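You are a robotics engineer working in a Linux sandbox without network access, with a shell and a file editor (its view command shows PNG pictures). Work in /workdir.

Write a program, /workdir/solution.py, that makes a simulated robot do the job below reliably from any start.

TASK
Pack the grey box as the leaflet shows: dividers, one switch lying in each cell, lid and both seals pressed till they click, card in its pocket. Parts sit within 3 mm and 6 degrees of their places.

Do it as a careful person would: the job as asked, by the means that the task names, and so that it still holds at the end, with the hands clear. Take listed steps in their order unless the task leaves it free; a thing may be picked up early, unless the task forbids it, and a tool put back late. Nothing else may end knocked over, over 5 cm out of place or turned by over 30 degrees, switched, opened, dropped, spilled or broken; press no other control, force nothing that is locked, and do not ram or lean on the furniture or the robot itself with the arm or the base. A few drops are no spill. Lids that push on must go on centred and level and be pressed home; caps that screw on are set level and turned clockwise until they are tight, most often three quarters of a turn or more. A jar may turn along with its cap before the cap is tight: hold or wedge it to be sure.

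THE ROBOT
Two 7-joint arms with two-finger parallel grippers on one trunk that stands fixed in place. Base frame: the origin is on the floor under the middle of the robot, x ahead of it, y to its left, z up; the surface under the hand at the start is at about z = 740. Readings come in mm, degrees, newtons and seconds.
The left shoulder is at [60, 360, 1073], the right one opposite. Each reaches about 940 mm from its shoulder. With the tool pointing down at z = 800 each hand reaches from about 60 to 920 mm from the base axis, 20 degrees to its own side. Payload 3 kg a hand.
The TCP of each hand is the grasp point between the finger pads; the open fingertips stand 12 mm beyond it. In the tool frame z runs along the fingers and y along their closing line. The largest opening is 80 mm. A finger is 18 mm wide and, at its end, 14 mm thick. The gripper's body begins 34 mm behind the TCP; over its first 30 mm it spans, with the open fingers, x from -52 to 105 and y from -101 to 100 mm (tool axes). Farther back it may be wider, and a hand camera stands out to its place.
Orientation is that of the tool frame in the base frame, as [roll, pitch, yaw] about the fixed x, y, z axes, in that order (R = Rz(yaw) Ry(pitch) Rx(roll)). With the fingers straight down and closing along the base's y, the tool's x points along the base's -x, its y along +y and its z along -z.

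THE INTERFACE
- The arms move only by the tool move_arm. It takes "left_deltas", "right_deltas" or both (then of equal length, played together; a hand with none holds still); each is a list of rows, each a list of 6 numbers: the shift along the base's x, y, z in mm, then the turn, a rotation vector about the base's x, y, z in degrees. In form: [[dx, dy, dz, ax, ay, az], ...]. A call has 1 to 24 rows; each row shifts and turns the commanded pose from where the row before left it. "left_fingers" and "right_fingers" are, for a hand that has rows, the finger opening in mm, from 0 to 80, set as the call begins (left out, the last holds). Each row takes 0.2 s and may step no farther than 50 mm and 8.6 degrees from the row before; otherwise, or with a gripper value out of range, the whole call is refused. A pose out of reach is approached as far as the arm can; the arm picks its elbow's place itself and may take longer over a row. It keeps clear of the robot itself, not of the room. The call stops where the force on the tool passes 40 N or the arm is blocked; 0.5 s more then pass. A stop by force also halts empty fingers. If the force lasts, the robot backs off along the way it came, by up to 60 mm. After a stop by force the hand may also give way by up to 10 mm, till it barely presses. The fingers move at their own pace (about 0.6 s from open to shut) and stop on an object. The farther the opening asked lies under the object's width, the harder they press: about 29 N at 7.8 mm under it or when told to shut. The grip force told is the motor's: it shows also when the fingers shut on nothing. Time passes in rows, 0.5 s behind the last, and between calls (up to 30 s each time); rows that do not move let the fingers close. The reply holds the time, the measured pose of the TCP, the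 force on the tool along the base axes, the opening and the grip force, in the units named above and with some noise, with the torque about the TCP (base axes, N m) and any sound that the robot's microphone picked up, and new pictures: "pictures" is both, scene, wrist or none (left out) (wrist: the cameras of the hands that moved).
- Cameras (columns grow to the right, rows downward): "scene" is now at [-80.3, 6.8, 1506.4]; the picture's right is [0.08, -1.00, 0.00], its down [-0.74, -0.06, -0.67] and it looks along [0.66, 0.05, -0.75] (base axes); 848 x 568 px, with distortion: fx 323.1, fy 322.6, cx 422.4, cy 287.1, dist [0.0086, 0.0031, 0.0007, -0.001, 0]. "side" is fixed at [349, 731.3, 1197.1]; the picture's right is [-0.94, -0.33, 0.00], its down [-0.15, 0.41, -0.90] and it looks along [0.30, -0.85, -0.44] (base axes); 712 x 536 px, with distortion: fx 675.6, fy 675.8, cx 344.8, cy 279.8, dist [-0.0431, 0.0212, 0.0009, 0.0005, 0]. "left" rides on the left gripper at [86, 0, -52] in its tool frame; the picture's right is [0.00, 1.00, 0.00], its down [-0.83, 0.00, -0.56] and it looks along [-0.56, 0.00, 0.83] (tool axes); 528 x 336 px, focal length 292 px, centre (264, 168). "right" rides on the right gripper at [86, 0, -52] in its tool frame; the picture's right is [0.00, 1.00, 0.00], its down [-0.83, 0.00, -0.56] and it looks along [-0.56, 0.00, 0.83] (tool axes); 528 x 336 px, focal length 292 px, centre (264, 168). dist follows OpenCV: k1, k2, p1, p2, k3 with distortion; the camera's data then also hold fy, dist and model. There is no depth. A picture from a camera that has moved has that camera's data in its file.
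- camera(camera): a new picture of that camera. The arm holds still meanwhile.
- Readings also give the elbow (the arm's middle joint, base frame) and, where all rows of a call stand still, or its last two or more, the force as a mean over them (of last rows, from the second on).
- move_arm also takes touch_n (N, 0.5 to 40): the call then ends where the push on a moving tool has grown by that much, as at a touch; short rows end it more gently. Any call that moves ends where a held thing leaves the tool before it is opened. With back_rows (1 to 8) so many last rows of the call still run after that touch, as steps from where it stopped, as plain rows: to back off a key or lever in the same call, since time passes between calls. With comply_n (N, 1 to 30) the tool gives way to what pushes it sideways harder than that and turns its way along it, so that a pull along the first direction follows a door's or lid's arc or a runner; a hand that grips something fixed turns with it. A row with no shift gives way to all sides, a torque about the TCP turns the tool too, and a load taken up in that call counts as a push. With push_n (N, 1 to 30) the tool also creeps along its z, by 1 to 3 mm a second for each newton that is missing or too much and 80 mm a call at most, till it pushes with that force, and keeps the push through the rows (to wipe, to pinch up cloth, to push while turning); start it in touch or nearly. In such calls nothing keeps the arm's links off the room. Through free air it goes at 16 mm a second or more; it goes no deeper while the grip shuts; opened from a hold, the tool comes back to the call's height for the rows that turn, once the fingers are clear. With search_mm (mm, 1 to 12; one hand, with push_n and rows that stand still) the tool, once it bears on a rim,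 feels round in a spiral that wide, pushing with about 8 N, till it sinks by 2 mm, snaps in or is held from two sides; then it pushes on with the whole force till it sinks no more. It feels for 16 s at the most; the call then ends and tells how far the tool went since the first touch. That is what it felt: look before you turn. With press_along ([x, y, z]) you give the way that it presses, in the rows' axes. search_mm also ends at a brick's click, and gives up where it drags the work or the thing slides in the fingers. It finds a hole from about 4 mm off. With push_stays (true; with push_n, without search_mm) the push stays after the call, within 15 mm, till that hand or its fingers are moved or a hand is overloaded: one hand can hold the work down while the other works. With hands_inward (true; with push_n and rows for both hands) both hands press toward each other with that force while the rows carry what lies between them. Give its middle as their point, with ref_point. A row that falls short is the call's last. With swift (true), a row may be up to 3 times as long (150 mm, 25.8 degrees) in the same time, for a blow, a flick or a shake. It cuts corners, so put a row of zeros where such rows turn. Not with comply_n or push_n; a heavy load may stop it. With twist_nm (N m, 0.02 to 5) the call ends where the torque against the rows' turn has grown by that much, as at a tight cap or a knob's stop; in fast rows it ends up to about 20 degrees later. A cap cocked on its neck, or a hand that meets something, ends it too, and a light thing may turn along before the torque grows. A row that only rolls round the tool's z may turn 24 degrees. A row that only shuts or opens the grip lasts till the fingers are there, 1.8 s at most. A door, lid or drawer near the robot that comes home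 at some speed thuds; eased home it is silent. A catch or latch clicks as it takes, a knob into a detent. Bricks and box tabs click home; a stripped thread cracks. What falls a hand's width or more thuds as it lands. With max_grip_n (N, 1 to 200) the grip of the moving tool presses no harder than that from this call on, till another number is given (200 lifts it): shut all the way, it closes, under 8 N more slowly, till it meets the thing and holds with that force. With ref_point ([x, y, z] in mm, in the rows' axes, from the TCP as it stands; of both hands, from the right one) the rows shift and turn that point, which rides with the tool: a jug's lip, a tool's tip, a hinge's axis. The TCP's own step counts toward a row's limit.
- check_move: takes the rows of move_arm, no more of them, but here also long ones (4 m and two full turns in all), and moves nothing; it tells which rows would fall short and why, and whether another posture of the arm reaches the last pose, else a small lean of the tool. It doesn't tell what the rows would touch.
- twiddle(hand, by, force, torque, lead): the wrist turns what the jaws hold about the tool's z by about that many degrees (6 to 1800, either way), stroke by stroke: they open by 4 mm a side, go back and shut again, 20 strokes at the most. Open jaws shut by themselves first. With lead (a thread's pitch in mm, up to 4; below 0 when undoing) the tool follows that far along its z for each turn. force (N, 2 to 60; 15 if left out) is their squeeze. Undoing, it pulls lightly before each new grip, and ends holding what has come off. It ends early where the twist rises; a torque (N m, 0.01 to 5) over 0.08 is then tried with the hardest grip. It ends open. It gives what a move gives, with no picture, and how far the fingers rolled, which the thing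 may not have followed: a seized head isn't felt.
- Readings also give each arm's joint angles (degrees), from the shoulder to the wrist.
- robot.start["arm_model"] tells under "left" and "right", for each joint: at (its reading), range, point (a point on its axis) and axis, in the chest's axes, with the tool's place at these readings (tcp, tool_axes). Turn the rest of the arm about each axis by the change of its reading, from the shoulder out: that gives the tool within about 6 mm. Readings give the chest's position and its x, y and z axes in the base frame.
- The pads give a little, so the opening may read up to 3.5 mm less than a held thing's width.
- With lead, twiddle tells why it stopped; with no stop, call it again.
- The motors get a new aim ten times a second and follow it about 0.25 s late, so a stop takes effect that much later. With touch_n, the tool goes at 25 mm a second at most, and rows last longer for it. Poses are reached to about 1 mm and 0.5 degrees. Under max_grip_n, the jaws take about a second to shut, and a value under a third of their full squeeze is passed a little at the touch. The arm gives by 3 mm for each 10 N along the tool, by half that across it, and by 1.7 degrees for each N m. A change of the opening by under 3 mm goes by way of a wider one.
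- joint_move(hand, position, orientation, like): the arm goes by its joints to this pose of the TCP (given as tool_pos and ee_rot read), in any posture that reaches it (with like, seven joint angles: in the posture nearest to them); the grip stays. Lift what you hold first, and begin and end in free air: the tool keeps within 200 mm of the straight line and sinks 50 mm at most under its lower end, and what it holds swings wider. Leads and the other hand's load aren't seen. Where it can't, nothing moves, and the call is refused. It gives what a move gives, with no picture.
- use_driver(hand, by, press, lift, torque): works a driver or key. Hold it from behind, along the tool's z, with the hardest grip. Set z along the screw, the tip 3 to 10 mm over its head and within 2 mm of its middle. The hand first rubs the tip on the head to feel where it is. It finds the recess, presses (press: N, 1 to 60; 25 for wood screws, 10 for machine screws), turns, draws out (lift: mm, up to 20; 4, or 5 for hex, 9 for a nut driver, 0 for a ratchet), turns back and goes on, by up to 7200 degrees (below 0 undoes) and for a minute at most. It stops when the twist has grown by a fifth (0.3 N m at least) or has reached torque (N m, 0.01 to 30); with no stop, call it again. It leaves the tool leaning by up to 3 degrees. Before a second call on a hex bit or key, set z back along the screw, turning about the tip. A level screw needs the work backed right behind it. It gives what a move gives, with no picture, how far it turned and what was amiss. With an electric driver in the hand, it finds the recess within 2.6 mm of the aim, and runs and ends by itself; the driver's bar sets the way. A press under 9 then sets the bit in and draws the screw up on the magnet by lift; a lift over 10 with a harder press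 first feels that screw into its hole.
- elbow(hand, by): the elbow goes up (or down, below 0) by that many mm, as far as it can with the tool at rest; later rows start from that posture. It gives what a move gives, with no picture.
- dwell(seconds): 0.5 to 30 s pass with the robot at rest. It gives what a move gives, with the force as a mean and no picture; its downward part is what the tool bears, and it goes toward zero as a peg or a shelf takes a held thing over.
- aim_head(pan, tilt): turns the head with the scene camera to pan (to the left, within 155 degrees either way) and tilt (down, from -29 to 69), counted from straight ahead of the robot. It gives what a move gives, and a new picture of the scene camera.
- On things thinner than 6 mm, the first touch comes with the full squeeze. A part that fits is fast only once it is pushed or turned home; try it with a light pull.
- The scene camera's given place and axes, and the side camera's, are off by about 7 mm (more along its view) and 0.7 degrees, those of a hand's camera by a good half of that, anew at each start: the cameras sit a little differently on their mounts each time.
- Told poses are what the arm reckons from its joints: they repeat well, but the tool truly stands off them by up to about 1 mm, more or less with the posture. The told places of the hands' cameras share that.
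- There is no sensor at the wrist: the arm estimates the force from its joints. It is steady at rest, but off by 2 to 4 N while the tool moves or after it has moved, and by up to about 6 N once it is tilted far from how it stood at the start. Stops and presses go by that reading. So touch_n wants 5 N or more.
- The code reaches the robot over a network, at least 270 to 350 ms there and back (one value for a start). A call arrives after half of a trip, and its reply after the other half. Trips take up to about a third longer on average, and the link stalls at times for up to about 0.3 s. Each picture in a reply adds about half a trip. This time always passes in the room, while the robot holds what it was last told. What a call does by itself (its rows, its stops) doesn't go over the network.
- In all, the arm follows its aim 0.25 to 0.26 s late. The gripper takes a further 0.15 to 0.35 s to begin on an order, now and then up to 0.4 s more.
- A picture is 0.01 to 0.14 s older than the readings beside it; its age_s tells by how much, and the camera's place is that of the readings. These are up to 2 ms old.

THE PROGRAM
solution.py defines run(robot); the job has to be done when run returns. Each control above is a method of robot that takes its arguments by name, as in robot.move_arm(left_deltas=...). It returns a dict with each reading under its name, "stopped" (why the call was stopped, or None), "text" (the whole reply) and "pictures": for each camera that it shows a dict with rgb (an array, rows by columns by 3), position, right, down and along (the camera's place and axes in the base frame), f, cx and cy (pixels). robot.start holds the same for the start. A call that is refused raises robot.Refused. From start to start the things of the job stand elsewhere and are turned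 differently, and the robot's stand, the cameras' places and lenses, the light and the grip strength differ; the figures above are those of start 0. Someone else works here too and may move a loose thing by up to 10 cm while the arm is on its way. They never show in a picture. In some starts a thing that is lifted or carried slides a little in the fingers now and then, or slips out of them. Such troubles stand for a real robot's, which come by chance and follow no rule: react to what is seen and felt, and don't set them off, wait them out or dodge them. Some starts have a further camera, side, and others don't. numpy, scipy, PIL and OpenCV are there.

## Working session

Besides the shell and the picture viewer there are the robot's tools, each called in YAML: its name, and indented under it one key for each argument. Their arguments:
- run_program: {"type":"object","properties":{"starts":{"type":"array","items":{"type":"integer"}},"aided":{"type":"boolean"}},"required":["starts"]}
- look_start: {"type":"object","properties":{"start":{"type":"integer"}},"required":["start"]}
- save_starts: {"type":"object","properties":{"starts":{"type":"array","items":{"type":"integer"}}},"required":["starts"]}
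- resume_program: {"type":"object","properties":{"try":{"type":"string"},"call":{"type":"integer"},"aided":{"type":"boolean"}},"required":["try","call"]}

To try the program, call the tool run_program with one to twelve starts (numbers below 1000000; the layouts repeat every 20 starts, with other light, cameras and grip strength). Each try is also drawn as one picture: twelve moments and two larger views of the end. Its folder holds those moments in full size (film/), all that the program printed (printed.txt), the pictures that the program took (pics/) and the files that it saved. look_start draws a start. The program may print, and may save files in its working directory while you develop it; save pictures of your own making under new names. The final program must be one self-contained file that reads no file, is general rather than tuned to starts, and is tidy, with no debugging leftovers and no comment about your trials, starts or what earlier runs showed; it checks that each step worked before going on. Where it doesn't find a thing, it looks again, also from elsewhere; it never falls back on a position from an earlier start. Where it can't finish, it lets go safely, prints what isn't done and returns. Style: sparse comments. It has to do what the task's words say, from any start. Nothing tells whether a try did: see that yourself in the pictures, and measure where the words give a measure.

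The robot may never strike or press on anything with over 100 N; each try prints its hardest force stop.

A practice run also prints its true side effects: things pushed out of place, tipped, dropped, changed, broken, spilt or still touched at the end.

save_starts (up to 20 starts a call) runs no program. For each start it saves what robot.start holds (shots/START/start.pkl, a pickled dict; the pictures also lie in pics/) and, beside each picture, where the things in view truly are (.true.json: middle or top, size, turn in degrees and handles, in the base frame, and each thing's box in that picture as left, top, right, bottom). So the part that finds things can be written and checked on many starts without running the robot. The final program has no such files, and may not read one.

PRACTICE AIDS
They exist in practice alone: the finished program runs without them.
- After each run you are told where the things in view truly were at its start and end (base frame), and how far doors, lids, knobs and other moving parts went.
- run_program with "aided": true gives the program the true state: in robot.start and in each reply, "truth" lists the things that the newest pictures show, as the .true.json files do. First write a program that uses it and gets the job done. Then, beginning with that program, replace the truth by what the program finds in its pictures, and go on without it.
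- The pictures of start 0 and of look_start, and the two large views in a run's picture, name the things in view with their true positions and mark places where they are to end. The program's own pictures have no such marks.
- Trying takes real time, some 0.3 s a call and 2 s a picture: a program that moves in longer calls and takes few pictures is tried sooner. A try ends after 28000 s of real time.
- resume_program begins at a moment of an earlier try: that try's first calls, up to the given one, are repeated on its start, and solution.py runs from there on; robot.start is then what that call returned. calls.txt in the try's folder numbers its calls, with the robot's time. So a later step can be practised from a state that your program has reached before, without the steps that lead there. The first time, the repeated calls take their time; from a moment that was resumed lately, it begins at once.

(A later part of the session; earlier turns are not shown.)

```bash
cd /workdir; cat src/c_vision.py
```

```text
# ---------------------------------------------------------------- seeing

def ramp(values, zero, one):
    return np.clip((values - zero) / (one - zero), 0, 1)


def paints_of(rgb):
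    """How much each pixel looks like each paint, from 0 to 1."""
    rgb = cv2.GaussianBlur(rgb, (0, 0), 0.7)
    logs = np.log(rgb + 8)
    green, blue = logs[..., 1] - logs[..., 0], logs[..., 2] - logs[..., 0]
    light = rgb.mean(2)
    table = ramp(blue, 0.3, 0.45) * ramp(blue - green, -0.08, 0)
    bright = (table > 0.9) & (light > 0.5 * np.median(light))
    shade = light / (cv2.medianBlur(np.uint8(light), 81) + 1.0)
    light /= np.median(light[bright] if bright.mean() > 0.05 else light)
    plain = ramp(abs(blue), 0.42, 0.27) * ramp(abs(green), 0.3, 0.2)
    return {'blue': table * ramp(light, 0.35, 0.5),
            'black': ramp(light, 0.6, 0.4) * np.float32(0.7 + 0.3 * ramp(shade, 0.8, 0.5)),
            'white': plain * ramp(light, 0.6, 1.1),
            'pale': plain * ramp(light, 0.6, 1.1),
            'grey': plain * ramp(light, 0.2, 0.35) * ramp(light, 1.7, 1.3),
            'yellow': ramp(blue - green, -0.25, -0.45) * ramp(abs(green + 0.25), 0.35, 0.25),
            'red': ramp(green, -0.35, -0.55) * ramp(blue, -0.3, -0.5) * ramp(blue - green, -0.5, -0.3),
            'pink': ramp(green, -0.12, -0.27) * ramp(blue - green, -0.06, 0.03) * ramp(blue, -0.75, -0.55)}


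def sample(image, pixels, outside=0.0, how=cv2.INTER_LINEAR):
    return cv2.remap(image, pixels.astype(np.float32), None, how, borderValue=outside)


class View:
    """A picture of a hand's camera."""

    def __init__(self, arm, picture):
        self.arm, self.opening = arm, arm.opening
        self.focal, self.centre = picture['f'], np.array([picture['cx'], picture['cy']]) - 0.5
        axes = Rotation.from_matrix(np.c_[picture['right'], picture['down'], picture['along']]).as_matrix()
        self.tool = arm.pose.copy()
        self.tool[:3, :3] = axes @ MOUNT[:3, :3].T
        rgb = picture['rgb'].astype(np.float32)
        self.size = np.array(rgb.shape[1::-1])
        self.colours = cv2.GaussianBlur(cv2.cvtColor(rgb, cv2.COLOR_RGB2YCrCb), (0, 0), 0.6)
        self.paints = paints_of(rgb)
        pinkness = cv2.GaussianBlur(rgb @ np.float32([0.5, -1, 0.5]), (0, 0), 0.8).clip(0)
        self.unprinted = np.dstack([cv2.morphologyEx(pinkness, cv2.MORPH_CLOSE, np.ones((9, 9)))] * 3)
        self.fingers = (finger_shape(self.opening), self.tool)

    @property
    def camera(self):
        return self.tool @ self.arm.mount

    @property
    def eye(self):
        return self.camera[:3, 3]

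    @property
    def field(self):
        """The middle and the radius of the patch of table that the picture shows well."""
        return self.onto(apply(self.camera, (0, 0, 100)), TABLE), 1.1 * (self.eye[2] - TABLE)

    def lens(self, points):
        return points[..., :2] / np.maximum(points[..., 2:], 1) * self.focal + self.centre

    def project(self, points):
        return self.lens(apply(inv(self.camera), points))

    def onto(self, points, height):
        """Where the lines of sight through the points meet a level plane."""
        rays = points - self.eye
        return self.eye + rays * (height - self.eye[2]) / np.minimum(rays[..., 2:], -1)

    def blobs(self, paint, height):
        """Where the largest patches of a paint would be, were they at this height."""
        _, _, stats, middles = cv2.connectedComponentsWithStats(np.uint8(self.paints[paint] > 0.5))
        rays = [np.r_[middles[k] - self.centre, self.focal] for k in np.argsort(-stats[:, 4])[1:4] if stats[k, 4] > 60]
        return [self.onto(apply(self.camera, ray), height) for ray in rays]

    def shows(self, points, border=4):
        pixels = self.project(points)
        return ((pixels > border) & (pixels < self.size - border)).all(-1)

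    def covered(self, bodies, grow=7):
        mask = np.zeros(self.size[::-1], np.uint8)
        for shape, pose in bodies:
            for solid in shape.solids:
                fill(mask, self.project(apply(pose, solid.corners)), 1)
        return cv2.dilate(mask, np.ones((grow, grow))) > 0


def fill(image, points, value):
    cv2.fillConvexPoly(image, cv2.convexHull(np.int32(np.clip(points, -4000, 4000) * 8)), value, shift=3)


def matches(view, shape, poses, radius, blinds):
    """Slides the painted outline of a shape over the picture. Gives (score, pose) for the best places."""
    middle = apply(poses[0], shape.middle)
    cell = max(shape.radius / 22, radius / 150)
    outlines = []
    for pose in poses:
        solids = sorted(shape.solids, key=lambda s: -norm(apply(pose, s.corners.mean(0)) - view.eye))
        outlines.append([(s.paint, (view.onto(apply(pose, s.corners), middle[2]) - middle)[:, :2] / cell) for s in solids])
    half = min(int(max(abs(points).max() for outline in outlines for _, points in outline)), 60) + 5
    span = int(radius / cell) + 1
    ticks = np.arange(-half - span, half + span + 1) * cell
    pixels = view.project(middle + np.dstack([*np.meshgrid(ticks, ticks), np.zeros((len(ticks),) * 2)]))
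    hidden = view.covered([view.fingers, *blinds], 3)
    names = sorted({s.paint for s in shape.solids})
    seen = [sample(np.where(hidden, 0.3, view.paints[name]), pixels, 0.3) for name in names]
    scores = []
    for outline in outlines:
        labels = np.zeros((2 * half + 1,) * 2, np.uint8)
        for paint, points in outline:
            fill(labels, points + half, names.index(paint) + 1)
        around = cv2.dilate(labels, np.ones((7, 7))) > 0
        score = 0
        for label, image in enumerate(seen, 1):
            inside, outside = labels == label, around & (labels != label)
            weights = np.float32(inside / max(inside.sum(), 1) - outside / max(outside.sum(), 1))
            score = score + cv2.matchTemplate(image, weights, cv2.TM_CCORR) / len(names)
        scores.append(score)
    best, which = np.max(scores, 0), np.argmax(scores, 0)
    found = []
    while len(found) < 14 and best.max() > 0.25:
        row, column = np.unravel_index(best.argmax(), best.shape)
        found.append((best.max(), shift((column - span) * cell, (row - span) * cell) @ poses[which[row, column]]))
        cv2.circle(best, (int(column), int(row)), int(shape.radius / cell), 0, -1)
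    return found


def search(view, shape, rest, near, radius, blinds=()):
    """Places within radius of near where the picture looks like the shape, resting on the table as given."""
    def turned(place, step):
        spin = [0] if shape is SEAL and abs(rest[2, 2]) > 0.99 else np.arange(0, 360, step)
        centred = shift(*-apply(rest, shape.middle)[:2]) @ rest
        return [shift(place[0], place[1], view.arm.table) @ turn(z=yaw) @ centred for yaw in spin]

    found = []
    for _, rough in matches(view, shape, turned(near, 15), radius, blinds):
        found += matches(view, shape, turned(apply(rough, shape.middle), 5), shape.radius / 3, blinds)[:1]
    return sorted(found, key=lambda entry: -entry[0])


class Outline:
    """The samples on a shape's edges that show in a view."""

    def __init__(self, view, shape, pose, blinds):
        index = shape.edges_from(apply(inv(pose), view.eye))
        index = index[view.shows(apply(pose, shape.point[index]))]
        for blind, place in blinds:
            local = inv(place)
            index = index[blind.hides(apply(local @ pose, shape.point[index]), apply(local, view.eye), 0.8) <= 0]
        self.view, self.points = view, shape.point[index]
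        self.image = view.unprinted if shape is CARD else view.colours
        self.pixels = view.project(apply(pose, self.points))
        along = view.project(apply(pose, self.points + 0.1 * shape.tangent[index])) - self.pixels
        self.along = along / np.maximum(norm(along), 1e-9)[:, None]
        self.across = self.along[:, ::-1] * (1, -1)

    def drift(self, in_camera):
        """How far the edges would move, in pixels, were the shape at this pose in the camera's frame."""
        return np.sum((self.view.lens(apply(in_camera, self.points)) - self.pixels) * self.across, 1)

    def colours(self, steps):
        lines = self.pixels[:, None] + self.across[:, None] * steps[:, None]
        return sum(sample(self.image, np.clip(lines + self.along[:, None] * k, 2, self.view.size - 3),
                          how=cv2.INTER_CUBIC) for k in (-1, 0, 1)) / 3


class Fit:
    """Moves a shape until its edges lie on those in the views.

    spread is how far the pose may be off, as shifts and turns in the axes of frame.
    support is the share of the shape's visible edges that the pictures bear out.
    """

    def __init__(self, views, shape, pose, spread, blinds=(), frame=None, on_fingers=False):
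        self.shape = shape
        self.sights = [(view, blinds if on_fingers else [view.fingers, *blinds]) for view in views]
        frame = shift(*apply(pose, shape.middle)) if frame is None else frame
        self.moved = lambda x: frame @ nudge(x) @ inv(frame) @ pose
        self.spread, self.x = np.array(spread, float), np.zeros(6)
        self.pose, self.support = pose, 0.0
        dice = np.random.default_rng(0)
        for scale in (1, 0.25, 0, 0, 0):
            if not self.trace():
                return
            self.x += self.leap(dice, scale) if scale else self.polish()
            self.pose = self.moved(self.x)
        if self.trace():
            self.snap()
            self.support = float(np.mean(self.weight * ramp(abs(self.offset), 1.6, 0.8)))

    @property
    def evidence(self):
        return self.count * (self.support - 0.35)

    def trace(self):
        outlines = [Outline(view, self.shape, self.pose, blinds) for view, blinds in self.sights]
        self.outlines = [outline for outline in outlines if len(outline.points)]
        self.count = sum(len(outline.points) for outline in outlines)
        if self.count < 12:
            return False
        poses = [self.moved(self.x + step) for step in np.eye(6) * 0.01]
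        self.rates = np.hstack([[o.drift(inv(o.view.camera) @ pose) for pose in poses] for o in self.outlines]).T / 0.01
        return True

    def profiles(self, reach):
        """The contrast across each edge in half-pixel steps, and the same with only its peaks left."""
        steps = np.arange(-2 * reach - 1, 2 * reach + 2) / 2
        colours = np.vstack([outline.colours(steps) for outline in self.outlines])
        contrast = norm(colours[:, 2:] - colours[:, :-2])
        peaks = (contrast >= np.roll(contrast, 1, 1)) & (contrast > np.roll(contrast, -1, 1))
        peaks[:, [0, -1]] = False
        return steps[1:-1], contrast, contrast * peaks

    def leap(self, dice, scale):
        """The best of many random steps, narrowed down in rounds."""
        reach = int(np.clip(1.5 * scale * np.max(abs(self.rates) @ self.spread), 4, 60))
        peaks = ramp(self.profiles(reach)[2], 3, 14)
        ranges = 3 * np.linalg.svd(self.rates * self.spread, compute_uv=False) / np.sqrt(self.count)
        best = np.zeros((12, 6))
        for width in scale * np.array([1, 0.4, 0.15]):
            tries = np.vstack([best, np.repeat(best, 120, 0) + dice.uniform(-1.5, 1.5, (1440, 6)) * self.spread * width])
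            blur = max(1.2, 1.3 * np.max((np.cumprod(ranges * width) / 1000) ** (1 / np.arange(1, 7))))
            strength = np.minimum(gaussian_filter1d(peaks, blur, axis=1) * blur * 2.5, 1)
            columns = np.clip(np.int32(2 * (tries @ self.rates.T + reach) + 0.5), 0, 4 * reach)
            score = strength[np.arange(self.count), columns].mean(1)
            best = tries[np.argsort(0.004 * norm((self.x + tries) / self.spread) ** 2 - score)[:12]]
        return best[0]

    def snap(self):
        steps, contrast, peaks = self.profiles(3)
        best = np.clip(np.argmax(np.minimum(peaks, 14) * np.exp(-steps ** 2 / 4), 1), 1, len(steps) - 2)
        before, at, after = (contrast[np.arange(self.count), best + k] for k in (-1, 0, 1))
        self.offset = steps[best] + np.clip((before - after) / np.minimum(before - 2 * at + after, -1e-6), -1, 1) / 4
        self.weight = ramp(peaks[np.arange(self.count), best], 2.5, 7)

    def polish(self):
        self.snap()
        step = np.zeros(6)
        for _ in range(4):
            trust = self.weight / (1 + ((self.offset - self.rates @ step) / 0.5) ** 2) * min(2, 150 / self.count)
            weighted = self.rates.T * trust
            step = np.linalg.solve(weighted @ self.rates + np.diag(self.spread ** -2),
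                                   weighted @ self.offset - self.x / self.spread ** 2)
        return step

    def misses(self, mount, pose):
        """How far the matched edges would be off, in pixels, with this camera mount and this pose."""
        drift = np.concatenate([o.drift(inv(o.view.tool @ mount) @ pose) for o in self.outlines])
        return self.weight * (drift - self.offset)


def calibrate(arm, views, fits):
    """Finds how the camera sits on the hand from views of the box and the fingers. Gives the box's pose.

    Only the fingers tell how the camera is turned about the tool's axis.
    """
    start = shift(*fits[0].pose[:2, 3], TABLE) @ turn(z=yaw_of(fits[0].pose))

    def misses(x, marks):
        mount, box = MOUNT @ nudge(x[:6]), start @ shift(*x[6:9]) @ turn(z=x[9])
        pixels = np.concatenate([fit.misses(mount, box) for fit in fits]
                                + [m.misses(mount, view.tool) for m, view in zip(marks, views) if m.support > 0.6])
        freedom = 1 if any(m.support > 0.6 for m in marks) else 0.05
        spread = (3, 3, 6, 0.3, 0.3, 0.3, 50, 50, freedom, 50, 0.25 * freedom)
        return np.r_[np.sign(pixels) * np.sqrt(np.log1p(pixels ** 2)), np.r_[x, MOUNT[2, :3] @ x[3:6]] / spread]

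    x = least_squares(misses, np.zeros(10), args=([],)).x
    arm.mount = MOUNT @ nudge(x[:6])
    marks = [Fit([v], finger_marks(v.opening), v.tool, (0.7, 0.7, 3, 0.1, 0.1, 0.3), on_fingers=True) for v in views]
    note('marks', [(round(m.support, 2), m.x[:3]) for m in marks])  # dev
    x = least_squares(misses, x, args=(marks,)).x
    arm.mount, arm.table = MOUNT @ nudge(x[:6]), TABLE + x[8]
    return start @ shift(*x[6:9]) @ turn(z=x[9])


def right_way_up(views, pose):
    """The card's pose with the barcode, which looks the same all along its height, near the foot."""
    def roughness(way):
        pixels = [view.project(apply(way, band)) for view in views]
        return sum(sample(view.colours, seen)[..., 0].std(1).mean() for view, seen in zip(views, pixels))

    band = np.array([[(x, 0, z) for z in np.arange(9, 18)] for x in np.arange(-26, 27)])
    return min(pose, pose @ shift(z=50) @ turn(y=180), key=roughness)


class Clues:
    """What a view shows beyond the things that are known."""

    def __init__(self, view, bodies, clutter):
        self.view, self.bodies = view, bodies
        rays = np.dstack([*np.meshgrid(*map(np.arange, view.size)), np.full(view.size[::-1], view.focal)]) - (*view.centre, 0)
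        ground = view.onto(apply(view.camera, rays), TABLE)
        self.clutter, self.cover = clutter(ground), np.zeros(view.size[::-1], np.float32)
        known_edges = np.zeros((8, *view.size[::-1]), np.uint8)
        for shape, pose in [view.fingers, *bodies]:
            mask = view.covered([(shape, pose)])
            behind = shape.hides(apply(inv(pose), ground[mask]), apply(inv(pose), view.eye), 0.5)
            self.cover[mask] = np.maximum(self.cover[mask], behind * (view.eye[2] - TABLE))
            outline = Outline(view, shape, pose, [body for body in bodies if body[1] is not pose])
            known_edges[(self.slant(outline.along), *np.int32(outline.pixels + 0.5).T[::-1])] = 1
        image = cv2.GaussianBlur(np.dstack([20 * np.sqrt(view.colours[..., 0] + 5), view.colours[..., 1:]]), (0, 0), 0.6)
        dx, dy = (cv2.Sobel(image, -1, *order) for order in ((1, 0), (0, 1)))
        edges = cv2.Canny(np.int16(dx), np.int16(dy), 14, 28, L2gradient=True) > 0
        slants = np.arctan2(-2 * np.sum(dx * dy, 2), np.sum(dy * dy - dx * dx, 2)) * 4 / np.pi
        fresh = [edges & (abs(wrap(slants - k, 8)) < 0.9) & (cv2.dilate(known_edges[k], np.ones((4, 4))) == 0) for k in range(8)]
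        self.gaps = np.array([cv2.distanceTransform(np.uint8(~mask), cv2.DIST_L2, 3) for mask in fresh])

    @staticmethod
    def slant(along):
        return np.int32(np.arctan2(along[..., 1], along[..., 0]) * 8 / np.pi + 8.5) % 8

    def votes(self, paints, voxels):
        """For each paint and voxel, how much the view speaks for (up to 1) or against (down to -2) a thing there."""
        view = self.view
        alike = view.covered([(shape, pose) for shape, pose in self.bodies if shape.solids[0].paint in paints])
        on_box = view.covered([(shape, pose) for shape, pose in self.bodies if shape is BOX], 3)
        shade = view.colours[..., 0] / np.median(np.r_[view.colours[on_box, 0], 1])
        unlike_box = {'black': np.interp(shade, (0.3, 0.6, 1, 1.6), (1, 0.1, -0.3, -1)),
                      'white': np.interp(shade, (0.5, 0.8, 1.3, 1.9), (-1, -0.2, 0, 1))}
        pixels = view.project(voxels).reshape(len(voxels), -1, 2)
        shown = voxels[..., 2] > TABLE - 2 + sample(self.cover, pixels, 1000, cv2.INTER_NEAREST).reshape(voxels.shape[:3])
        shaded = 0.9 * view.paints['grey'] * (paints[-1] in ('white', 'pale'))
        total = np.minimum(shaded + sum(view.paints[paint] for paint in paints), 1)
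        maps = [np.min([3 * (0.4 * view.paints[paint] + 0.6 * total) - 2, ~self.clutter * (1 - 0.7 * alike),
                        np.where(on_box, unlike_box.get(paint, 1), 1)], 0) for paint in paints]
        return np.array([sample(np.float32(image), pixels).reshape(shown.shape) * shown for image in maps]) - 0.1 * ~shown

    def edge_score(self, shape, turns, middles, reach):
        """For each pose, how well the shape's edges lie within reach, in pixels, of unexplained ones."""
        view, (ways, shown) = self.view, shape.aspects
        index = shown[np.argmax(np.einsum('nij,ni->nj', turns, view.eye - middles) @ ways.T, 1)]
        axes = np.float32(turns.swapaxes(1, 2) @ view.camera[:3, :3])
        points = np.float32(shape.point - shape.middle)[index] @ axes + np.float32(apply(inv(view.camera), middles))[:, None]
        tangents = np.float32(shape.tangent)[index] @ axes
        column, row = np.moveaxis(np.int32(view.lens(points) + 0.5).clip(0, view.size - 1), -1, 0)
        gaps = self.gaps[self.slant(tangents * points[..., 2:] - points * tangents[..., 2:]), row, column]
        hidden = points @ view.camera[2, :3] + view.eye[2] < TABLE - 3 + self.cover[row, column]
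        return np.where(hidden, 0.35, ramp(gaps, reach, 0.5)).mean(1)


def evolve(score, turns, middles, spread, dice, wanted):
    """Improves many poses by random steps that shrink. Gives the best that differ, each with its score."""
    scores = score(turns, middles, 0.3)
    for count, scale in zip(np.int32(wanted * np.geomspace(40, 3, 20)), np.geomspace(0.3, 0.03, 20)):
        order = np.argsort(-scores)
        niches = np.c_[1.5 * turns.reshape(-1, 9), middles / spread[0]][order].round()
        best = order[np.sort(np.unique(niches, axis=0, return_index=True)[1])[:count]]
        steps = (dice.normal(size=(len(best), 30, 6)) * spread * scale * np.linspace(0, 1, 30)[:, None]).reshape(-1, 6)
        turns = Rotation.from_rotvec(steps[:, 3:]).as_matrix() @ turns[best.repeat(30)]
        middles = middles[best.repeat(30)] + steps[:, :3]
        scores = score(turns, middles, scale)
        best = scores.reshape(-1, 30).argmax(1) + 30 * np.arange(len(best))
        turns, middles, scores = turns[best], middles[best], scores[best]
    found = []
    for k in np.argsort(-scores):
        pose = shift(*middles[k])
        pose[:3, :3] = turns[k]
        if all(norm(step_between(pose, other)) > 15 for _, other in found):
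            found.append((scores[k], pose))
    return found[:wanted]


def locate(views, shape, near, radius, bodies, clutter):
    """Looks for a shape that may lie any way up, also on or against other things. Gives a merit and a fit."""
    cell = max(1.8, shape.radius / 35)
    corner = np.array([near[0] - radius, near[1] - radius, TABLE - cell])
    size = np.int32(np.array([2 * radius, 2 * radius, 70 + shape.radius / 2]) / cell)
    voxels = corner + cell * np.moveaxis(np.indices(size), 0, -1)
    dice, clues = np.random.default_rng(0), [Clues(view, bodies, clutter) for view in views]
    points, paints = shape.filling(dice, 120)
    names, layer = np.unique(paints, return_inverse=True)
    field = np.mean([clue.votes(names, voxels) for clue in clues], axis=0)
    for body, pose in bodies:
        local = apply(inv(pose), voxels)
        within = np.all((local > body.corners.min(0)) & (local < body.corners.max(0)), -1)
        within[within] = body.clearance(local[within]) < -0.5
        field[:, within] = -2
    field[:, [0, -1]] = field[:, :, [0, -1]] = field[..., [0, -1]] = -1
    odds = field.max(0).clip(0).ravel() ** 4
    if not odds.any():
        return 0, None

    def paint_score(turns, middles):
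        index = np.int32((middles[:, None] + (points - shape.middle) @ turns.swapaxes(1, 2) - corner) / cell + 0.5)
        return field[(layer, *np.moveaxis(index.clip(0, size - 1), -1, 0))].mean(1)

    def score(turns, middles, scale):
        reach = 1.5 + 0.6 * scale * shape.radius
        return paint_score(turns, middles) / 2 + np.mean([clue.edge_score(shape, turns, middles, reach) for clue in clues], 0)

    def checked(centred):
        fit = Fit(views, shape, centred @ shift(*-shape.middle), (2, 2, 2, 6, 6, 6), bodies)
        fit = Fit(views, shape, fit.pose, (1, 1, 1, 3, 3, 3), bodies)
        return fit.support + paint_score(fit.pose[None, :3, :3], apply(fit.pose, [shape.middle]))[0] / 2, fit

    spun = Rotation.from_euler('z', dice.uniform(0, 7, (4000, 1))).as_matrix()
    tumbled = Rotation.from_quat(dice.normal(size=(60000, 4))).as_matrix()
    found = []
    for turns, tilts in [(spun @ rest, 0) for rest in shape.rests()] + [(tumbled, 1)]:
        middles = dice.choice(voxels.reshape(-1, 3), len(turns), p=odds / odds.sum())
        middles -= np.einsum('nij,nj->ni', turns, dice.choice(points, len(turns)) - shape.middle)
        if not tilts:
            middles[:, 2] = TABLE + 3 - np.min(turns[0, 2] @ (shape.corners - shape.middle).T)
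        spread = np.r_[shape.radius / 2.5 * np.array([1, 1, max(tilts, 0.3)]), tilts, tilts, 1]
        found += evolve(score, turns, middles, spread, dice, 20 if tilts else 2)
    found = [checked(pose) for _, pose in sorted(found, key=lambda entry: -entry[0])[:12]]
    fit = max(found, key=lambda entry: entry[0])[1]
    found += [checked(fit.pose @ shift(*shape.middle) @ turn(*half)) for half in 180 * np.eye(3)]
    note('locate', [(round(float(m), 2), round(f.support, 2), f.count) for m, f in sorted(found, key=lambda e: -e[0])[:4]])  # dev
    return max(found, key=lambda entry: entry[0])
```

```bash
cd /workdir; cat src/d_arm.py src/e_kinds.py
```

```text
# ---------------------------------------------------------------- an arm

class Trouble(Exception):
    """A step did not go as it should."""


def upright(x, y, z, heading=0.0):
    return shift(x, y, z) @ turn(z=heading) @ DOWN


def lean_of(pose):
    """The shortest turn that takes straight down to the tool's z."""
    return unit(np.cross((0, 0, -1), pose[:3, 2])) * (180 - tilt_of(pose))


class Arm:
    def __init__(self, robot, side):
        self.robot, self.side = robot, side
        self.sign = 1 if side == 'left' else -1
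        self.shoulder = np.array([60, 360 * self.sign, 1073])
        self.mount, self.table = MOUNT, TABLE
        self.load, self.clicked = None, False
        self.read(robot.start)
        self.aim, self.easy_joints = self.pose, self.joints

    def read(self, reply):
        self.pose = shift(*reply[f'{self.side}_tool_pos'])
        self.pose[:3, :3] = Rotation.from_euler('xyz', reply[f'{self.side}_ee_rot'], degrees=True).as_matrix()
        self.opening, self.joints = reply[f'{self.side}_opening'], list(reply[f'{self.side}_joint angles'])
        self.force = np.array(reply[f'{self.side}_wrist_force'])
        self.clicked |= any(sound in str(reply.get('heard')) for sound in ('snap', 'click'))

    def twist(self, pose):
        """The tool's heading, counted so that the wrist can turn there, and how far that is from mid-range."""
        out = pose[:3, 3] - self.shoulder
        middle = np.degrees(np.arctan2(out[1], out[0])) - 45 * self.sign
        off = wrap(yaw_of(turn(*-lean_of(pose)) @ pose @ DOWN) - middle)
        return middle + off, abs(off)

    def path(self, start, goal, pace=45.0, swing=8.0):
        a, b = (np.r_[pose[:3, 3], lean_of(pose), self.twist(pose)[0]] for pose in (start, goal))
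        count = int(max(norm((b - a)[:3]) / pace, norm((b - a)[3:]) / swing) + 0.999999)
        return [shift(*p[:3]) @ turn(*p[3:6]) @ turn(z=p[6]) @ DOWN for p in np.linspace(a, b, count + 1)]

    def rows(self, goals, *speeds):
        paths = [self.path(a, b, *speeds) for a, b in zip((self.aim,) + goals, goals)]
        return [step_between(a, b).tolist() for path in paths for a, b in zip(path, path[1:])]

    def go(self, *goals, pace=45.0, rest=0, fingers=None, look=False, **options):
        rows = self.rows(goals, pace) + [[0] * 6] * (rest + look) or [[0] * 6]
        if fingers is not None:
            options[f'{self.side}_fingers'] = float(fingers)
        for first in range(0, len(rows), 24):
            if look and first + 24 >= len(rows):
                options['pictures'] = 'wrist'
            reply = self.robot.move_arm(**{f'{self.side}_deltas': rows[first:first + 24]}, **options)
            self.read(reply)
            short = any('out of reach' in key for key in reply)
            if reply['stopped'] or short:
                break
        self.aim = goals[-1] if goals else self.aim
        lag = step_between(self.aim, self.pose)
        if reply['stopped'] or norm(lag[:3]) > 2.5:
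            self.aim = stepped(self.aim, lag * (1, 1, 1, 0, 0, 0))
        if norm(lag[3:]) > 1.2:
            self.aim = stepped(self.aim, lag * (0, 0, 0, 1, 1, 1))
        if self.load:
            self.load.pose = self.pose @ inv(self.load.grasp)
            if self.opening < 0.2:
                self.load = None
                raise Trouble('a part slipped out of the fingers')
        if reply['stopped'] and not {'touch_n', 'push_n'} & set(options):
            raise Trouble(reply['stopped'])
        if short and 'pictures' not in options and (look or norm(lag) > 3):
            raise Trouble(f'the {self.side} arm fell short')
        return reply

    def look(self, *goals, **options):
        return View(self, self.go(*goals, look=True, **options)['pictures'][self.side])

    def way(self, goal, height):
        """Up, across and down, so that the tool travels at least this high over the table."""
        def top(pose):
            above = raised(pose, max(0, level - pose[2, 3]))
            excess = max(0, self.stretch(above) - max(self.stretch(pose), 690))
            return shift(*1.2 * excess * unit((self.shoulder - pose[:3, 3])[:2])) @ above

        level = max(self.table + height, min(self.aim[2, 3], goal[2, 3]))
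        return [top(self.aim), top(goal), goal]

    def feel(self, *goals, force=7.0, pace=5.0):
        """A slow move that ends at a touch; tells whether it did. The next move makes up for the arm's lag."""
        touched = self.go(*goals, pace=pace, touch_n=force)['stopped'] is not None
        if touched: note('   feel', touched, step_between(goals[-1], self.pose), self.force)  # dev
        self.aim = stepped(self.aim, step_between(self.aim, self.pose) * (0.5, 0.5, 0.5, 0, 0, 0))
        return touched

    def grip(self, opening, force=200):
        self.go(fingers=min(opening, 80), max_grip_n=force)
        return self.opening

    def release(self, room=10.0):
        """Where there is little room the grip is eased first, so that the jaws overshoot less."""
        self.load, held = None, self.opening
        if room < 5:
            self.grip(held - 0.3)
        self.grip(held + room)

    def press(self, force):
        """Pushes down and takes off the sideways force that this raises.

        Beyond the 30 N that can be asked for, the arm's give of 0.3 mm a newton makes up the rest.
        """
        if force <= 30:
            self.go(rest=6, push_n=force, press_along=[0, 0, -1])
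        deeper = np.clip(0.3 * (force - norm(self.force)), 0, 1.5) if force > 30 else 0
        if force > 12:
            self.go(shift(*0.13 * self.force[:2], -deeper) @ self.aim, rest=3)
        note('   press', force, self.pose[:3, 3], self.force, self.clicked)  # dev

    def click(self, forces):
        """Presses harder and harder until a click has been heard, then eases off."""
        for force in itertools.takewhile(lambda _: not self.clicked, forces):
            self.press(force)
        self.press(4)
        return self.clicked

    def unwind(self):
        """Brings the elbow, which wanders in wide turns of the wrist, back over the arm."""
        angles = Rotation.from_matrix(self.aim[:3, :3]).as_euler('xyz', degrees=True)
        with suppress(self.robot.Refused):
            self.read(self.robot.joint_move(hand=self.side, position=self.aim[:3, 3].tolist(),
                                            orientation=angles.tolist(), like=self.easy_joints))
        note('UNWIND', self.side, self.joints, step_between(self.aim, self.pose))  # dev

    def stretch(self, pose):
        """How far the wrist is from the shoulder."""
        axis = pose[:3, 2]
        flange = pose[:3, 3] - 207 * axis - self.shoulder
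        along = flange @ axis
        return np.hypot(along, norm(flange - along * axis) - 88)

    def strain(self, pose):
        """A cost that grows toward the ends of the arm's reach and of the wrist's turn."""
        stretch, twist = self.stretch(pose), self.twist(pose)[1]
        if not 240 < stretch < 716 or twist > 157:
            return np.inf
        nearness = np.array([ramp(stretch, 630, 716), ramp(stretch, 350, 240), ramp(twist, 100, 157)])
        return nearness ** 2 @ (7, 4, 3) + stretch / 500

    def reaches(self, *goals):
        reply = self.robot.check_move(**{f'{self.side}_deltas': self.rows(goals, 300, 80)[:24]})
        if f'{self.side} hand would fall short' in reply: note('   check', reply.get(f'{self.side} hand would fall short'))  # dev
        return f'{self.side} hand would fall short' not in reply


# ---------------------------------------------------------------- how the parts are held and where they go

# grasp is the tool's pose in the part's frame and width what lies between the pads.
# They open wider than that by room, and may shut narrower by give.
Hold = namedtuple('Hold', 'grasp width cost room give', defaults=[0.0, 10.0, 2.5])
# A slot has one or more places that look alike. lean is how the part is tilted from its place as it is let go.
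Slot = namedtuple('Slot', 'step kind places lean')


def pinches(point, frames, pitches, width, cost=0.0, back=6.0, room=10.0):
    """Holds that close along the y of each frame, pitched about it, with the TCP that far back from the point."""
    return [Hold(shift(*point) @ frame @ DOWN @ turn(y=pitch) @ shift(z=-back), width, cost, room)
            for frame in frames for pitch in pitches]


def rocked(angle, y, z):
    """A turn toward +y about the line along x at this y and z."""
    return shift(0, y, z) @ turn(x=-angle) @ shift(0, -y, -z)


def descent(*heights, x=0.0, y=0.0):
    return [(x, y, height) for height in heights]


class Kind:
    """A part goes into the box in one of its grasps; the other holds serve to bring it into a better place first.

    It is lowered by way of the stages, each an offset from its seat. presses are the forces to try, if it has to click.
    play scales how far it may have slid along the pads and swung between them.
    """

    def __init__(self, name, shape, grasps, others, stages, presses=(), play=1):
        self.name, self.shape, self.grasps, self.play = name, shape, grasps, play
        self.stages, self.hover, self.presses = stages, stages[0][2], presses
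        self.racked, self.stands = shape in (SHORT, LONG, CARD), shape not in (SEAL, CARD)
        self.holds = grasps + [hold for hold in others if
                               hand_shape(hold.width + 5).clearance(apply(inv(hold.grasp), shape.point)).min() > 1.3]
        ticks = [np.linspace(-half, half, int(half / 2) + 2) for half in shape.corners[:, :2].max(0)]
        self.footprint = np.array(list(itertools.product(*ticks, [0])))

    def fits(self, grasp):
        """Whether the part can go into the box as it is held."""
        steps = np.array([step_between(hold.grasp, grasp) for hold in self.grasps]) / (self.play, 1, 1, 1, self.play, 1)
        return np.any((norm(steps[:, :3]) < 5) & (norm(steps[:, 3:]) < 5.5))

    def tidied(self, pose, box):
        """Of the poses that look alike, the one that suits the holds and places; upright if it nearly is."""
        if self.shape is SEAL:
            pose = pose @ turn(z=np.degrees(np.arctan2(pose[2, 1], pose[2, 0])))
        if self.racked:
            pose = max((pose @ way for way in ALONG_Y), key=lambda turned: turned[:3, 0] @ box[:3, 0])
        return levelled(pose, self.shape.middle) if tilt_of(pose) < 4 else pose


AHEAD, ABOUT = [np.eye(4)], [turn(z=180)]
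ALONG_Y, ALONG_X = AHEAD + ABOUT, [turn(z=90), turn(z=-90)]
ALONG_Z, ANY_SIDE = [turn(x=90), turn(x=-90)], [turn(z=yaw) for yaw in range(0, 360, 15)]
STRAIGHT, LEANING, ROUND = (0, 10, -10), (20, -20, 30, -30, 40, -40), range(0, 360, 15)


def divider_kind(name, shape, off, pitches):
    grasps = pinches((-off, 0, 24), AHEAD, pitches, 3) + pinches((off, 0, 24), ABOUT, pitches, 3)
    others = []
    for x in np.array([-1, -0.4, 0.4, 1]) * shape.corners[:, 0].max() * 0.8:
        others += pinches((x, 0, 16), ALONG_Y, ROUND, 3, cost=1, back=13)
        others += pinches((x, 0, 16), ALONG_Z, (0, 180), 32, cost=3, back=TIP, room=8)
    zigzag = [(2 * (-1) ** k, 0, 33 - 1.3 * k) for k in range(6)]
    return Kind(name, shape, grasps, others, descent(48, 39, 33.5) + zigzag + descent(25, -3))


def switch_kind():
    def also_narrow(holds):
        return holds + [hold._replace(room=6, cost=hold.cost + 4) for hold in holds]

    grasps = pinches((14.5, -6.1, 21), AHEAD, STRAIGHT, 7.4) + pinches((14.5, -6.1, 21), ABOUT, STRAIGHT, 7.4, cost=3)
    others = (pinches((14.5, -6.1, 19), ALONG_Y, LEANING, 7.4, cost=1, back=4)
              + pinches((14.5, -6.1, 11.1), ALONG_Y, ROUND, 7.4, cost=1, back=13.5)
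              + pinches((-8.35, 8, 11.1), ALONG_X, ROUND, 23.5, cost=1, back=8)
              + pinches((-13.8, 16, 11.1), ALONG_Z, ROUND, 13, cost=2, back=8)
              + pinches((6, -6.1, 11.1), ALONG_Z, ROUND, 21.6, cost=3, back=8)
              + pinches((0, -6.1, 11.1), ALONG_X, ROUND, 49.4, cost=5, back=7))
    return Kind('switch', SWITCH, also_narrow(grasps), also_narrow(others), descent(46, 40, 15, 0))


SHORT_DIVIDER = divider_kind('short divider', SHORT, 16, STRAIGHT + LEANING[:2])
LONG_DIVIDER = divider_kind('long divider', LONG, 12, STRAIGHT)
DIVIDERS = SHORT_DIVIDER, LONG_DIVIDER
DOOR_SWITCH = switch_kind()
BOX_LID = Kind('lid', LID, pinches((0, 0, 17), ALONG_Y, STRAIGHT + LEANING[:2], 9.8),
               pinches((0, 0, 19), ALONG_Y, LEANING[2:], 9.8),
               descent(28, 18, 10, 4), (20, 27, 30, 33, 35, 37))
PUSH_SEAL = Kind('seal', SEAL, pinches((0, 0, 21.5), ANY_SIDE, STRAIGHT + LEANING[:4], 13.2),
                 pinches((0, 0, 0.8), ALONG_Y, range(60, 121, 15), 4.6, back=7.7)
                 + pinches((0, 0, 0.8), ALONG_Y, range(240, 301, 15), 4.6, back=7.7)
                 + pinches((0, 0, 3), ANY_SIDE[::2], range(140, 221, 20), 4.6, back=7)
                 + pinches((0, 0, 20), ALONG_Y, ROUND, 13.2, cost=1, back=7.7)
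                 + pinches((0, 0, 12.5), ALONG_Z, ROUND, 25, cost=3, back=7.7),
                 descent(28, 22, 16, 4), (7, 10, 14, 18))
KANBAN = Kind('card', CARD, pinches((0, 0, 47), ALONG_Y, STRAIGHT, 1.5),
              [hold for point in itertools.product((-27, 27), [0], (9, 41)) for hold in pinches(point, ALONG_Y, ROUND, 1.5, 1)]
              + pinches((0, 0, 11), ALONG_X, (90, -90), 72, cost=4, back=TIP, room=8),
              descent(46, 36, 27, 19, y=-0.7) + descent(16, 0), play=5)


def slots(step, kind, xs, y, z, turns, lean=np.eye(4)):
    return [Slot(step, kind, [shift(x, y, z) @ way for way in turns], lean) for x in xs]


# A switch is tipped in its cell, so that the opening fingers clear the walls.
CELLS = (-64.33, 0, 64.33)
LEAFLET = (slots('the short dividers', SHORT_DIVIDER, (-32.17, 32.17), 0, 4, ALONG_X)
           + slots('the long divider', LONG_DIVIDER, [0], 0, 4, AHEAD)
           + slots('the back row of switches', DOOR_SWITCH, CELLS, 28.25, 4, AHEAD, rocked(7.5, -2.4, 0))
           + slots('the front row of switches', DOOR_SWITCH, CELLS, -28.25, 4, AHEAD, rocked(10, -2.4, 0))
           + slots('the lid', BOX_LID, [0], 0, 33.6, ALONG_Y)
           + slots('the seals', PUSH_SEAL, (-110, 110), 0, 25.2, ANY_SIDE[::2])
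           + slots('the card', KANBAN, [0], -66, 4, AHEAD, shift(y=-0.5) @ rocked(3, 0, 0)))


class Part:
    """grasp is the tool's pose in the part's frame while it is held; place is its pose in the box's once packed."""

    def __init__(self, kind, pose):
        self.kind, self.shape, self.pose = kind, kind.shape, pose
        self.grasp = self.width = self.slot = self.place = None
        self.tried, self.corrections = [], 0

    @property
    def middle(self):
        return apply(self.pose, self.shape.middle)
```

```bash
cd /workdir; cat src/f_bench.py
```

```text
# ---------------------------------------------------------------- what lies where

MARGINS = {0: 40, 1: 6, 2: 4, 4: 3, 8: 1}
TOUCHING = sum(MARGINS.values())


@cache
def hand_points(opening=0):
    """Points on the gripper's body, the camera and, given their opening, the fingers."""
    underside = list(itertools.product((-7, 7), range(-84, 85, 12), [-34]))
    points = np.vstack([hand_shape(opening).point, underside])
    return points if opening else points[points[:, 2] < -30]


class Bench:
    """The box, the parts and the free table, as the hands' cameras have seen them."""

    CORNER, SIZE = np.array([100, -620]), np.array([1000, 1240])
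    UNSEEN, HIDDEN, TAKEN, FREE = range(4)

    def __init__(self, arms):
        self.arms, self.parts = arms, []
        self.box = self.rack = self.measured_by = None
        self.ground = np.float32(np.dstack(np.meshgrid(*map(np.arange, self.SIZE))) + self.CORNER)
        self.sights = np.zeros(self.ground.shape[:2], np.uint8)

    def loose(self, kind):
        return [part for part in self.parts if part.kind is kind and not part.slot]

    def bodies(self, *but):
        """The shapes and poses of all that is known, but for the given parts or shapes."""
        known = [(part.shape, self.box @ part.place if part.slot else part.pose) for part in self.parts if part not in but]
        return known + [(shape, pose) for shape, pose in ((BOX, self.box), (RACK, self.rack))
                        if pose is not None and shape not in but]

    def shell(self):
        """The box with its dividers and lid as one shape, and all that may hide it."""
        fixed = [part for part in self.parts if part.slot and part.shape in (SHORT, LONG, LID)]
        return joined(BOX, [(part.shape, part.place) for part in fixed]), self.bodies(BOX, *fixed)

    def over_box(self, part):
        return bool(np.all(abs(apply(inv(self.box), part.middle)[:2]) < (105, 70)))

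    def other(self, arm):
        return self.arms[arm is self.arms[0]]

    def route(self, arm, goal, height=90):
        """The lowest way to the goal on which the hand and its load keep well above everything."""
        crowding, points = self.crowding(arm.load), hand_points(80)
        if arm.load:
            points = np.vstack([hand_points(arm.load.width), apply(inv(arm.load.grasp), arm.load.kind.footprint)])
        for level in np.arange(height, max(320, height + 1), 25):
            way = arm.way(goal, level)
            if all(crowding(apply(raised(pose, -10), points)) < 1 for pose in arm.path(*way[:2], 20)):
                break
        return way

    def park(self, arm):
        place = upright(500, 560 * arm.sign, TABLE + 270)
        if norm(step_between(arm.aim, place)) > 5:
            arm.go(*arm.way(place, 260))
            if abs(arm.joints[2]) > 35:
                arm.unwind()

    def use(self, arm):
        self.park(self.other(arm))
        if abs(arm.joints[2]) > 70 and not arm.load:
            self.park(arm)

    def overlook(self, arm, x, y, height=300, heading=0.0):
        """A picture from above that has the given point of the table near its middle."""
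        self.use(arm)
        pose = shift(x, y, TABLE + height - 52) @ turn(z=heading * arm.sign) @ shift(86 - 0.55 * height) @ DOWN
        crowding = self.crowding(arm.load)
        for _ in range(40):
            if arm.strain(pose) + crowding(apply(pose, hand_points(80))) < 8:
                break
            out = (pose[:3, 3] - arm.shoulder)[:2]
            pose = shift(*unit(out) * 15 * np.sign(400 - norm(out))) @ pose
        return arm.look(*self.route(arm, pose, height - 52), fingers=None if arm.load else 80)

    def circle(self, x, y):
        """Three pictures of a place from different sides."""
        arm = self.arms[int(y < 0)]
        return [self.overlook(arm, x, y, 190, heading) for heading in (0, -75, -150)]

    def spot(self, view, shape, near, radius, blinds):
        """The fits of all upright things of this shape that the view shows, best first."""
        found = []
        spread = (shape.radius / 20 + 1,) * 2 + (shape.radius / 25, 0.5, 0.5, 4)
        for score, pose in search(view, shape, np.eye(4), near, radius, blinds):
            if score > 0.35:
                ways = (pose, pose @ turn(z=180)) if shape.solids[0] is BOX.solids[0] else (pose,)
                fit = max((Fit([view], shape, way, spread, blinds) for way in ways), key=lambda f: f.evidence)
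                found.append((fit.support + score / 2, fit))
        return [fit for merit, fit in sorted(found, key=lambda entry: -entry[0]) if merit > 1.08]

    def find_box(self, arm):
        for x, y in ((610, -50), (520, -50), (720, -50), (600, 150), (600, -250)):
            view = self.overlook(arm, x, y, 380)
            fits = self.spot(view, self.shell()[0], (x, y), 300, [(arm.load.shape, arm.load.pose)] if arm.load else [])
            if fits:
                self.box = shift(*view.onto(fits[0].pose[:3, 3], TABLE)) @ turn(z=yaw_of(fits[0].pose))
                return
        raise Trouble('the box was not found')

    def measure_box(self, arm):
        """A picture of the whole box. Each arm has to measure for itself, since the two differ by a little."""
        for _ in range(2):
            view = self.overlook(arm, *self.box[:2, 3], 190)
            if self.track_box([view]):
                self.measured_by = arm
                return view
            self.find_box(arm)
        raise Trouble('the box could not be measured')

    def calibrate(self, arm):
        self.use(arm)
        views, fits = [], []
        for heading, height in ((0, 120), (-75, 140), (-150, 130), (-110, 120), (-35, 140), (40, 130)):
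            pose = upright(*self.box[:2, 3], TABLE + height, heading * arm.sign)
            while arm.strain(pose) > 9 and pose[0, 3] > 400:
                pose = shift(-10, 5 * arm.sign) @ pose
            views.append(arm.look(*arm.way(pose, 120), fingers=80))
            rough = Fit(views[-1:], BOX, self.box, (9, 9, 7, 0.4, 0.4, 1.5))
            fits.append(Fit(views[-1:], BOX, rough.pose, (3, 3, 3, 0.5, 0.5, 0.5)))
            note('calib', fits[-1].support, six_of(fits[-1].pose), fit=fits[-1])  # dev
            if fits[-1].support < 0.65:
                views, fits = [], []
                self.find_box(arm)
            if len(fits) == 3:
                self.box, self.measured_by = calibrate(arm, views, fits), arm
                note('mount', six_of(inv(MOUNT) @ arm.mount), six_of(self.box))  # dev
                return views
        raise Trouble('the box could not be measured')

    def survey(self):
        self.find_box(self.arms[1])
        views = []
        for arm in self.arms[::-1]:
            views += self.calibrate(arm)
            x, y = self.box[:2, 3] + (0, 20 + 160 * arm.sign)
            views += [self.overlook(arm, x + ahead, y) for ahead in (110, -30, -170)]
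        self.find_rack(views)
        for view in views:
            for kind in (BOX_LID, DOOR_SWITCH, PUSH_SEAL):
                self.discover(view, kind)
        for view in views:
            self.chart(view)

    def discover(self, view, kind):
        """Adds the upright parts of this kind that the view shows and that are not yet known."""
        for fit in self.spot(view, kind.shape, *view.field, self.bodies()):
            part = Part(kind, fit.pose)
            if all(norm(part.middle - other.middle) > kind.shape.radius for other in self.loose(kind)):
                note('found', kind.name, fit.support, six_of(fit.pose), fit=fit)  # dev
                self.parts.append(part)

    def find_rack(self, views):
        """The dividers stand in a row behind the card."""
        fits = []
        for view in views:
            for near in view.blobs('pink', TABLE + 30):
                for _, pose in search(view, CARD, shift(z=3), near, 25)[:1]:
                    fits += [Fit([view], FULL_RACK, raised(pose, -3) @ turn(z=yaw), (4, 4, 1, 0.5, 0.5, 4), self.bodies())
                             for yaw in (0, 180)]
        best = max(fits, key=lambda fit: fit.evidence, default=None)
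        note('rack', [(round(f.support, 2), f.count) for f in fits])  # dev
        if best and best.support > 0.6:
            self.rack = shift(*best.pose[:2, 3], TABLE) @ turn(z=yaw_of(best.pose))
            kinds = {kind.shape: kind for kind in (KANBAN, *DIVIDERS)}
            self.parts += [Part(kinds[shape], self.rack @ shift(0, behind, 3)) for shape, behind in RACK_ROWS]

    def inspect(self, kind, place, last=None):
        """Looks closely at a place. Gives the part of this kind that lies there and was not yet known, if any."""
        count, views = len(self.loose(kind)), self.circle(*place)
        if norm(place - self.box[:2, 3]) < 130 and not self.track_box(views) and kind is not BOX_LID:
            self.measure_box(views[0].arm)
        if kind.racked and self.rack is None:
            self.find_rack(views)
        merit, fit = 1, last is not None and Fit(views, kind.shape, last, (4, 4, 2, 3, 3, 5), self.bodies())
        if not fit or fit.support < 0.74 or fit.count < 80:
            merit, fit = locate(views, kind.shape, place, 110 + kind.shape.radius, self.bodies(), self.cluttered)
        if 0.62 < merit < 0.85:
            place = apply(fit.pose, kind.shape.middle)[:2]
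            views = self.circle(*place)
            merit, fit = locate(views, kind.shape, place, 30 + kind.shape.radius, self.bodies(), self.cluttered)
        if merit > 0.77 and fit.support > 0.68 and len(self.loose(kind)) == count:
            note('located', kind.name, merit, fit.support, six_of(inv(self.box) @ fit.pose), fit=fit)  # dev
            pose = right_way_up(views, fit.pose) if kind is KANBAN and 20 < tilt_of(fit.pose) < 160 else fit.pose
            self.parts.append(Part(kind, kind.tidied(pose, self.box)))
        for view in views:
            if len(self.loose(kind)) == count:
                self.discover(view, kind)
        for part in self.loose(kind)[count:]:
            around = norm(self.ground - part.middle[:2]) < kind.shape.radius + 30
            self.sights[around & (self.sights == self.TAKEN)] = self.UNSEEN
            for view in views:
                self.chart(view)
            return part

    def seek(self, kind, last=None):
        """Gives one more part of this kind, if any is found about its last pose or else anywhere on the table."""
        near = apply(self.box if last is None else last, kind.shape.middle)[:2]
        places = self.box[:2, 3] + np.array(list(itertools.product((-160, 20), (-300, -100, 100, 300))))
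        for place in [near, *places[np.argsort(norm(places - near))]]:
            if part := self.inspect(kind, place, last):
                return part

    def chart(self, view):
        """Notes where the view shows bare table, the yellow tape included."""
        pixels = view.project(np.insert(self.ground, 2, TABLE, axis=2))
        shown = ~view.covered([view.fingers])
        shown, known, blue, yellow = (sample(np.uint8(mask & shown), pixels, how=cv2.INTER_NEAREST) for mask in (
            shown, view.covered(self.bodies()), view.paints['blue'] > 0.5, view.paints['yellow'] > 0.5))
        tape = yellow & ~known & cv2.morphologyEx(blue | known, cv2.MORPH_CLOSE, np.ones((25, 25)))
        free = cv2.morphologyEx(blue | tape, cv2.MORPH_CLOSE, np.ones((9, 9)))
        sights = np.select([free > 0, known > 0, shown > 0], [self.FREE, self.HIDDEN, self.TAKEN], self.UNSEEN)
        self.sights = np.maximum(self.sights, np.uint8(sights))

    def cells(self, points):
        column, row = np.moveaxis(np.int32(np.clip(points[..., :2] - self.CORNER + 0.5, 0, self.SIZE - 1)), -1, 0)
        return row, column

    def patches(self, *sights):
        """Where the table looks so, leaving out specks."""
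        return cv2.morphologyEx(np.uint8(np.isin(self.sights, sights)), cv2.MORPH_OPEN, np.ones((13, 13))) > 0

    def cluttered(self, points):
        return self.patches(self.TAKEN)[self.cells(points)]

    def surroundings(self, clutter):
        """The heights of all that is not known or free: a sloping leaflet at the back, clutter, and a kerb in front."""
        free = self.patches(self.FREE)
        if not free.any():
            return np.zeros_like(self.sights)
        x, middle = self.ground[..., 0], abs(self.ground[:, 0, 1] - self.box[1, 3]) < 150
        edge, foot = np.median(x[0, free[middle].argmax(1)]), np.max(x * free, axis=1)
        foot = np.maximum(foot, np.median(foot[middle]) - 50)[:, None]
        things = np.where(x < edge + 10, 3, clutter) * (self.patches(self.UNSEEN, self.TAKEN) & (x < foot - 2))
        return np.uint8(np.maximum(np.clip(1.75 * (x - foot), 0, 255), things))

    def heights(self, but=None, clutter=45):
        heights = self.surroundings(clutter)
        solids = [apply(pose, solid.corners) for shape, pose in self.bodies(but) for solid in shape.solids]
        for corners in sorted(solids, key=lambda c: c[:, 2].max()):
            fill(heights, corners[:, :2] - self.CORNER, corners[:, 2].max() - TABLE)
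        return heights

    def crowding(self, but=None):
        """Gives a function that adds up a cost for each of the margins round things that some points break.

        Clutter of unknown height is kept away from, but counts as touched only low down.
        """
        likely, sure = self.heights(but), self.heights(but, clutter=10)
        layers = np.dstack([cv2.dilate(likely, cv2.getStructuringElement(cv2.MORPH_ELLIPSE, (2 * margin + 1,) * 2))
                            if margin else sure for margin in MARGINS])

        def cost(points):
            depths = np.max(layers[self.cells(points)] + (TABLE - points[:, 2:]), axis=0)
            return ramp(depths, -1.5, 0) @ list(MARGINS.values()) + max(depths[0], 0)

        return cost

    def clearings(self, part):
        """Points near the box where the part might be set down, each with the room around it."""
        room = cv2.distanceTransform(np.uint8(self.heights(part) == 0), cv2.DIST_L2, 5)
        points = np.dstack([self.ground, room])[::25, ::25][room[::25, ::25] > part.kind.footprint[:, 1].max() + 18]
        return points[np.argsort(norm(points[:, :2] - self.box[:2, 3] + (80, 0)))[:80]]

    def track(self, views, part):
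        """Measures a part anew; tells whether it is still about where it was. A packed part may be hidden."""
        pose = self.box @ part.place if part.slot else part.pose
        play, lean = 0.5 if part.slot and part.kind.racked else 4, 3 if part.kind is KANBAN else 0.3
        frame = shift(*apply(pose, part.shape.middle * (1, 1, 0))) @ turn(z=yaw_of(pose))
        fit = Fit(views, part.shape, pose, (play, play, 0.6, lean, 0.3, 0.75 * play), self.bodies(part), frame)
        note('track', part.kind.name, fit.support, fit.count, fit.x, fit=fit)  # dev
        part.pose = fit.pose if fit.support > 0.62 else pose
        return fit.support > 0.62 or bool(part.slot) and fit.count < 40

    def track_box(self, views, play=3.0, adopt=True):
        shell, blinds = self.shell()
        fit = Fit(views, shell, self.box, (play, play, 0.7, 0.15, 0.15, play / 3), blinds)
        note('box', play, fit.support, fit.count, fit.x, fit=fit)  # dev
        if fit.support > 0.6 and adopt:
            self.box = levelled(fit.pose, (0, 0, 40))
        if views[0].arm is not self.measured_by:
            self.measured_by = None
        return fit.support > 0.6
```

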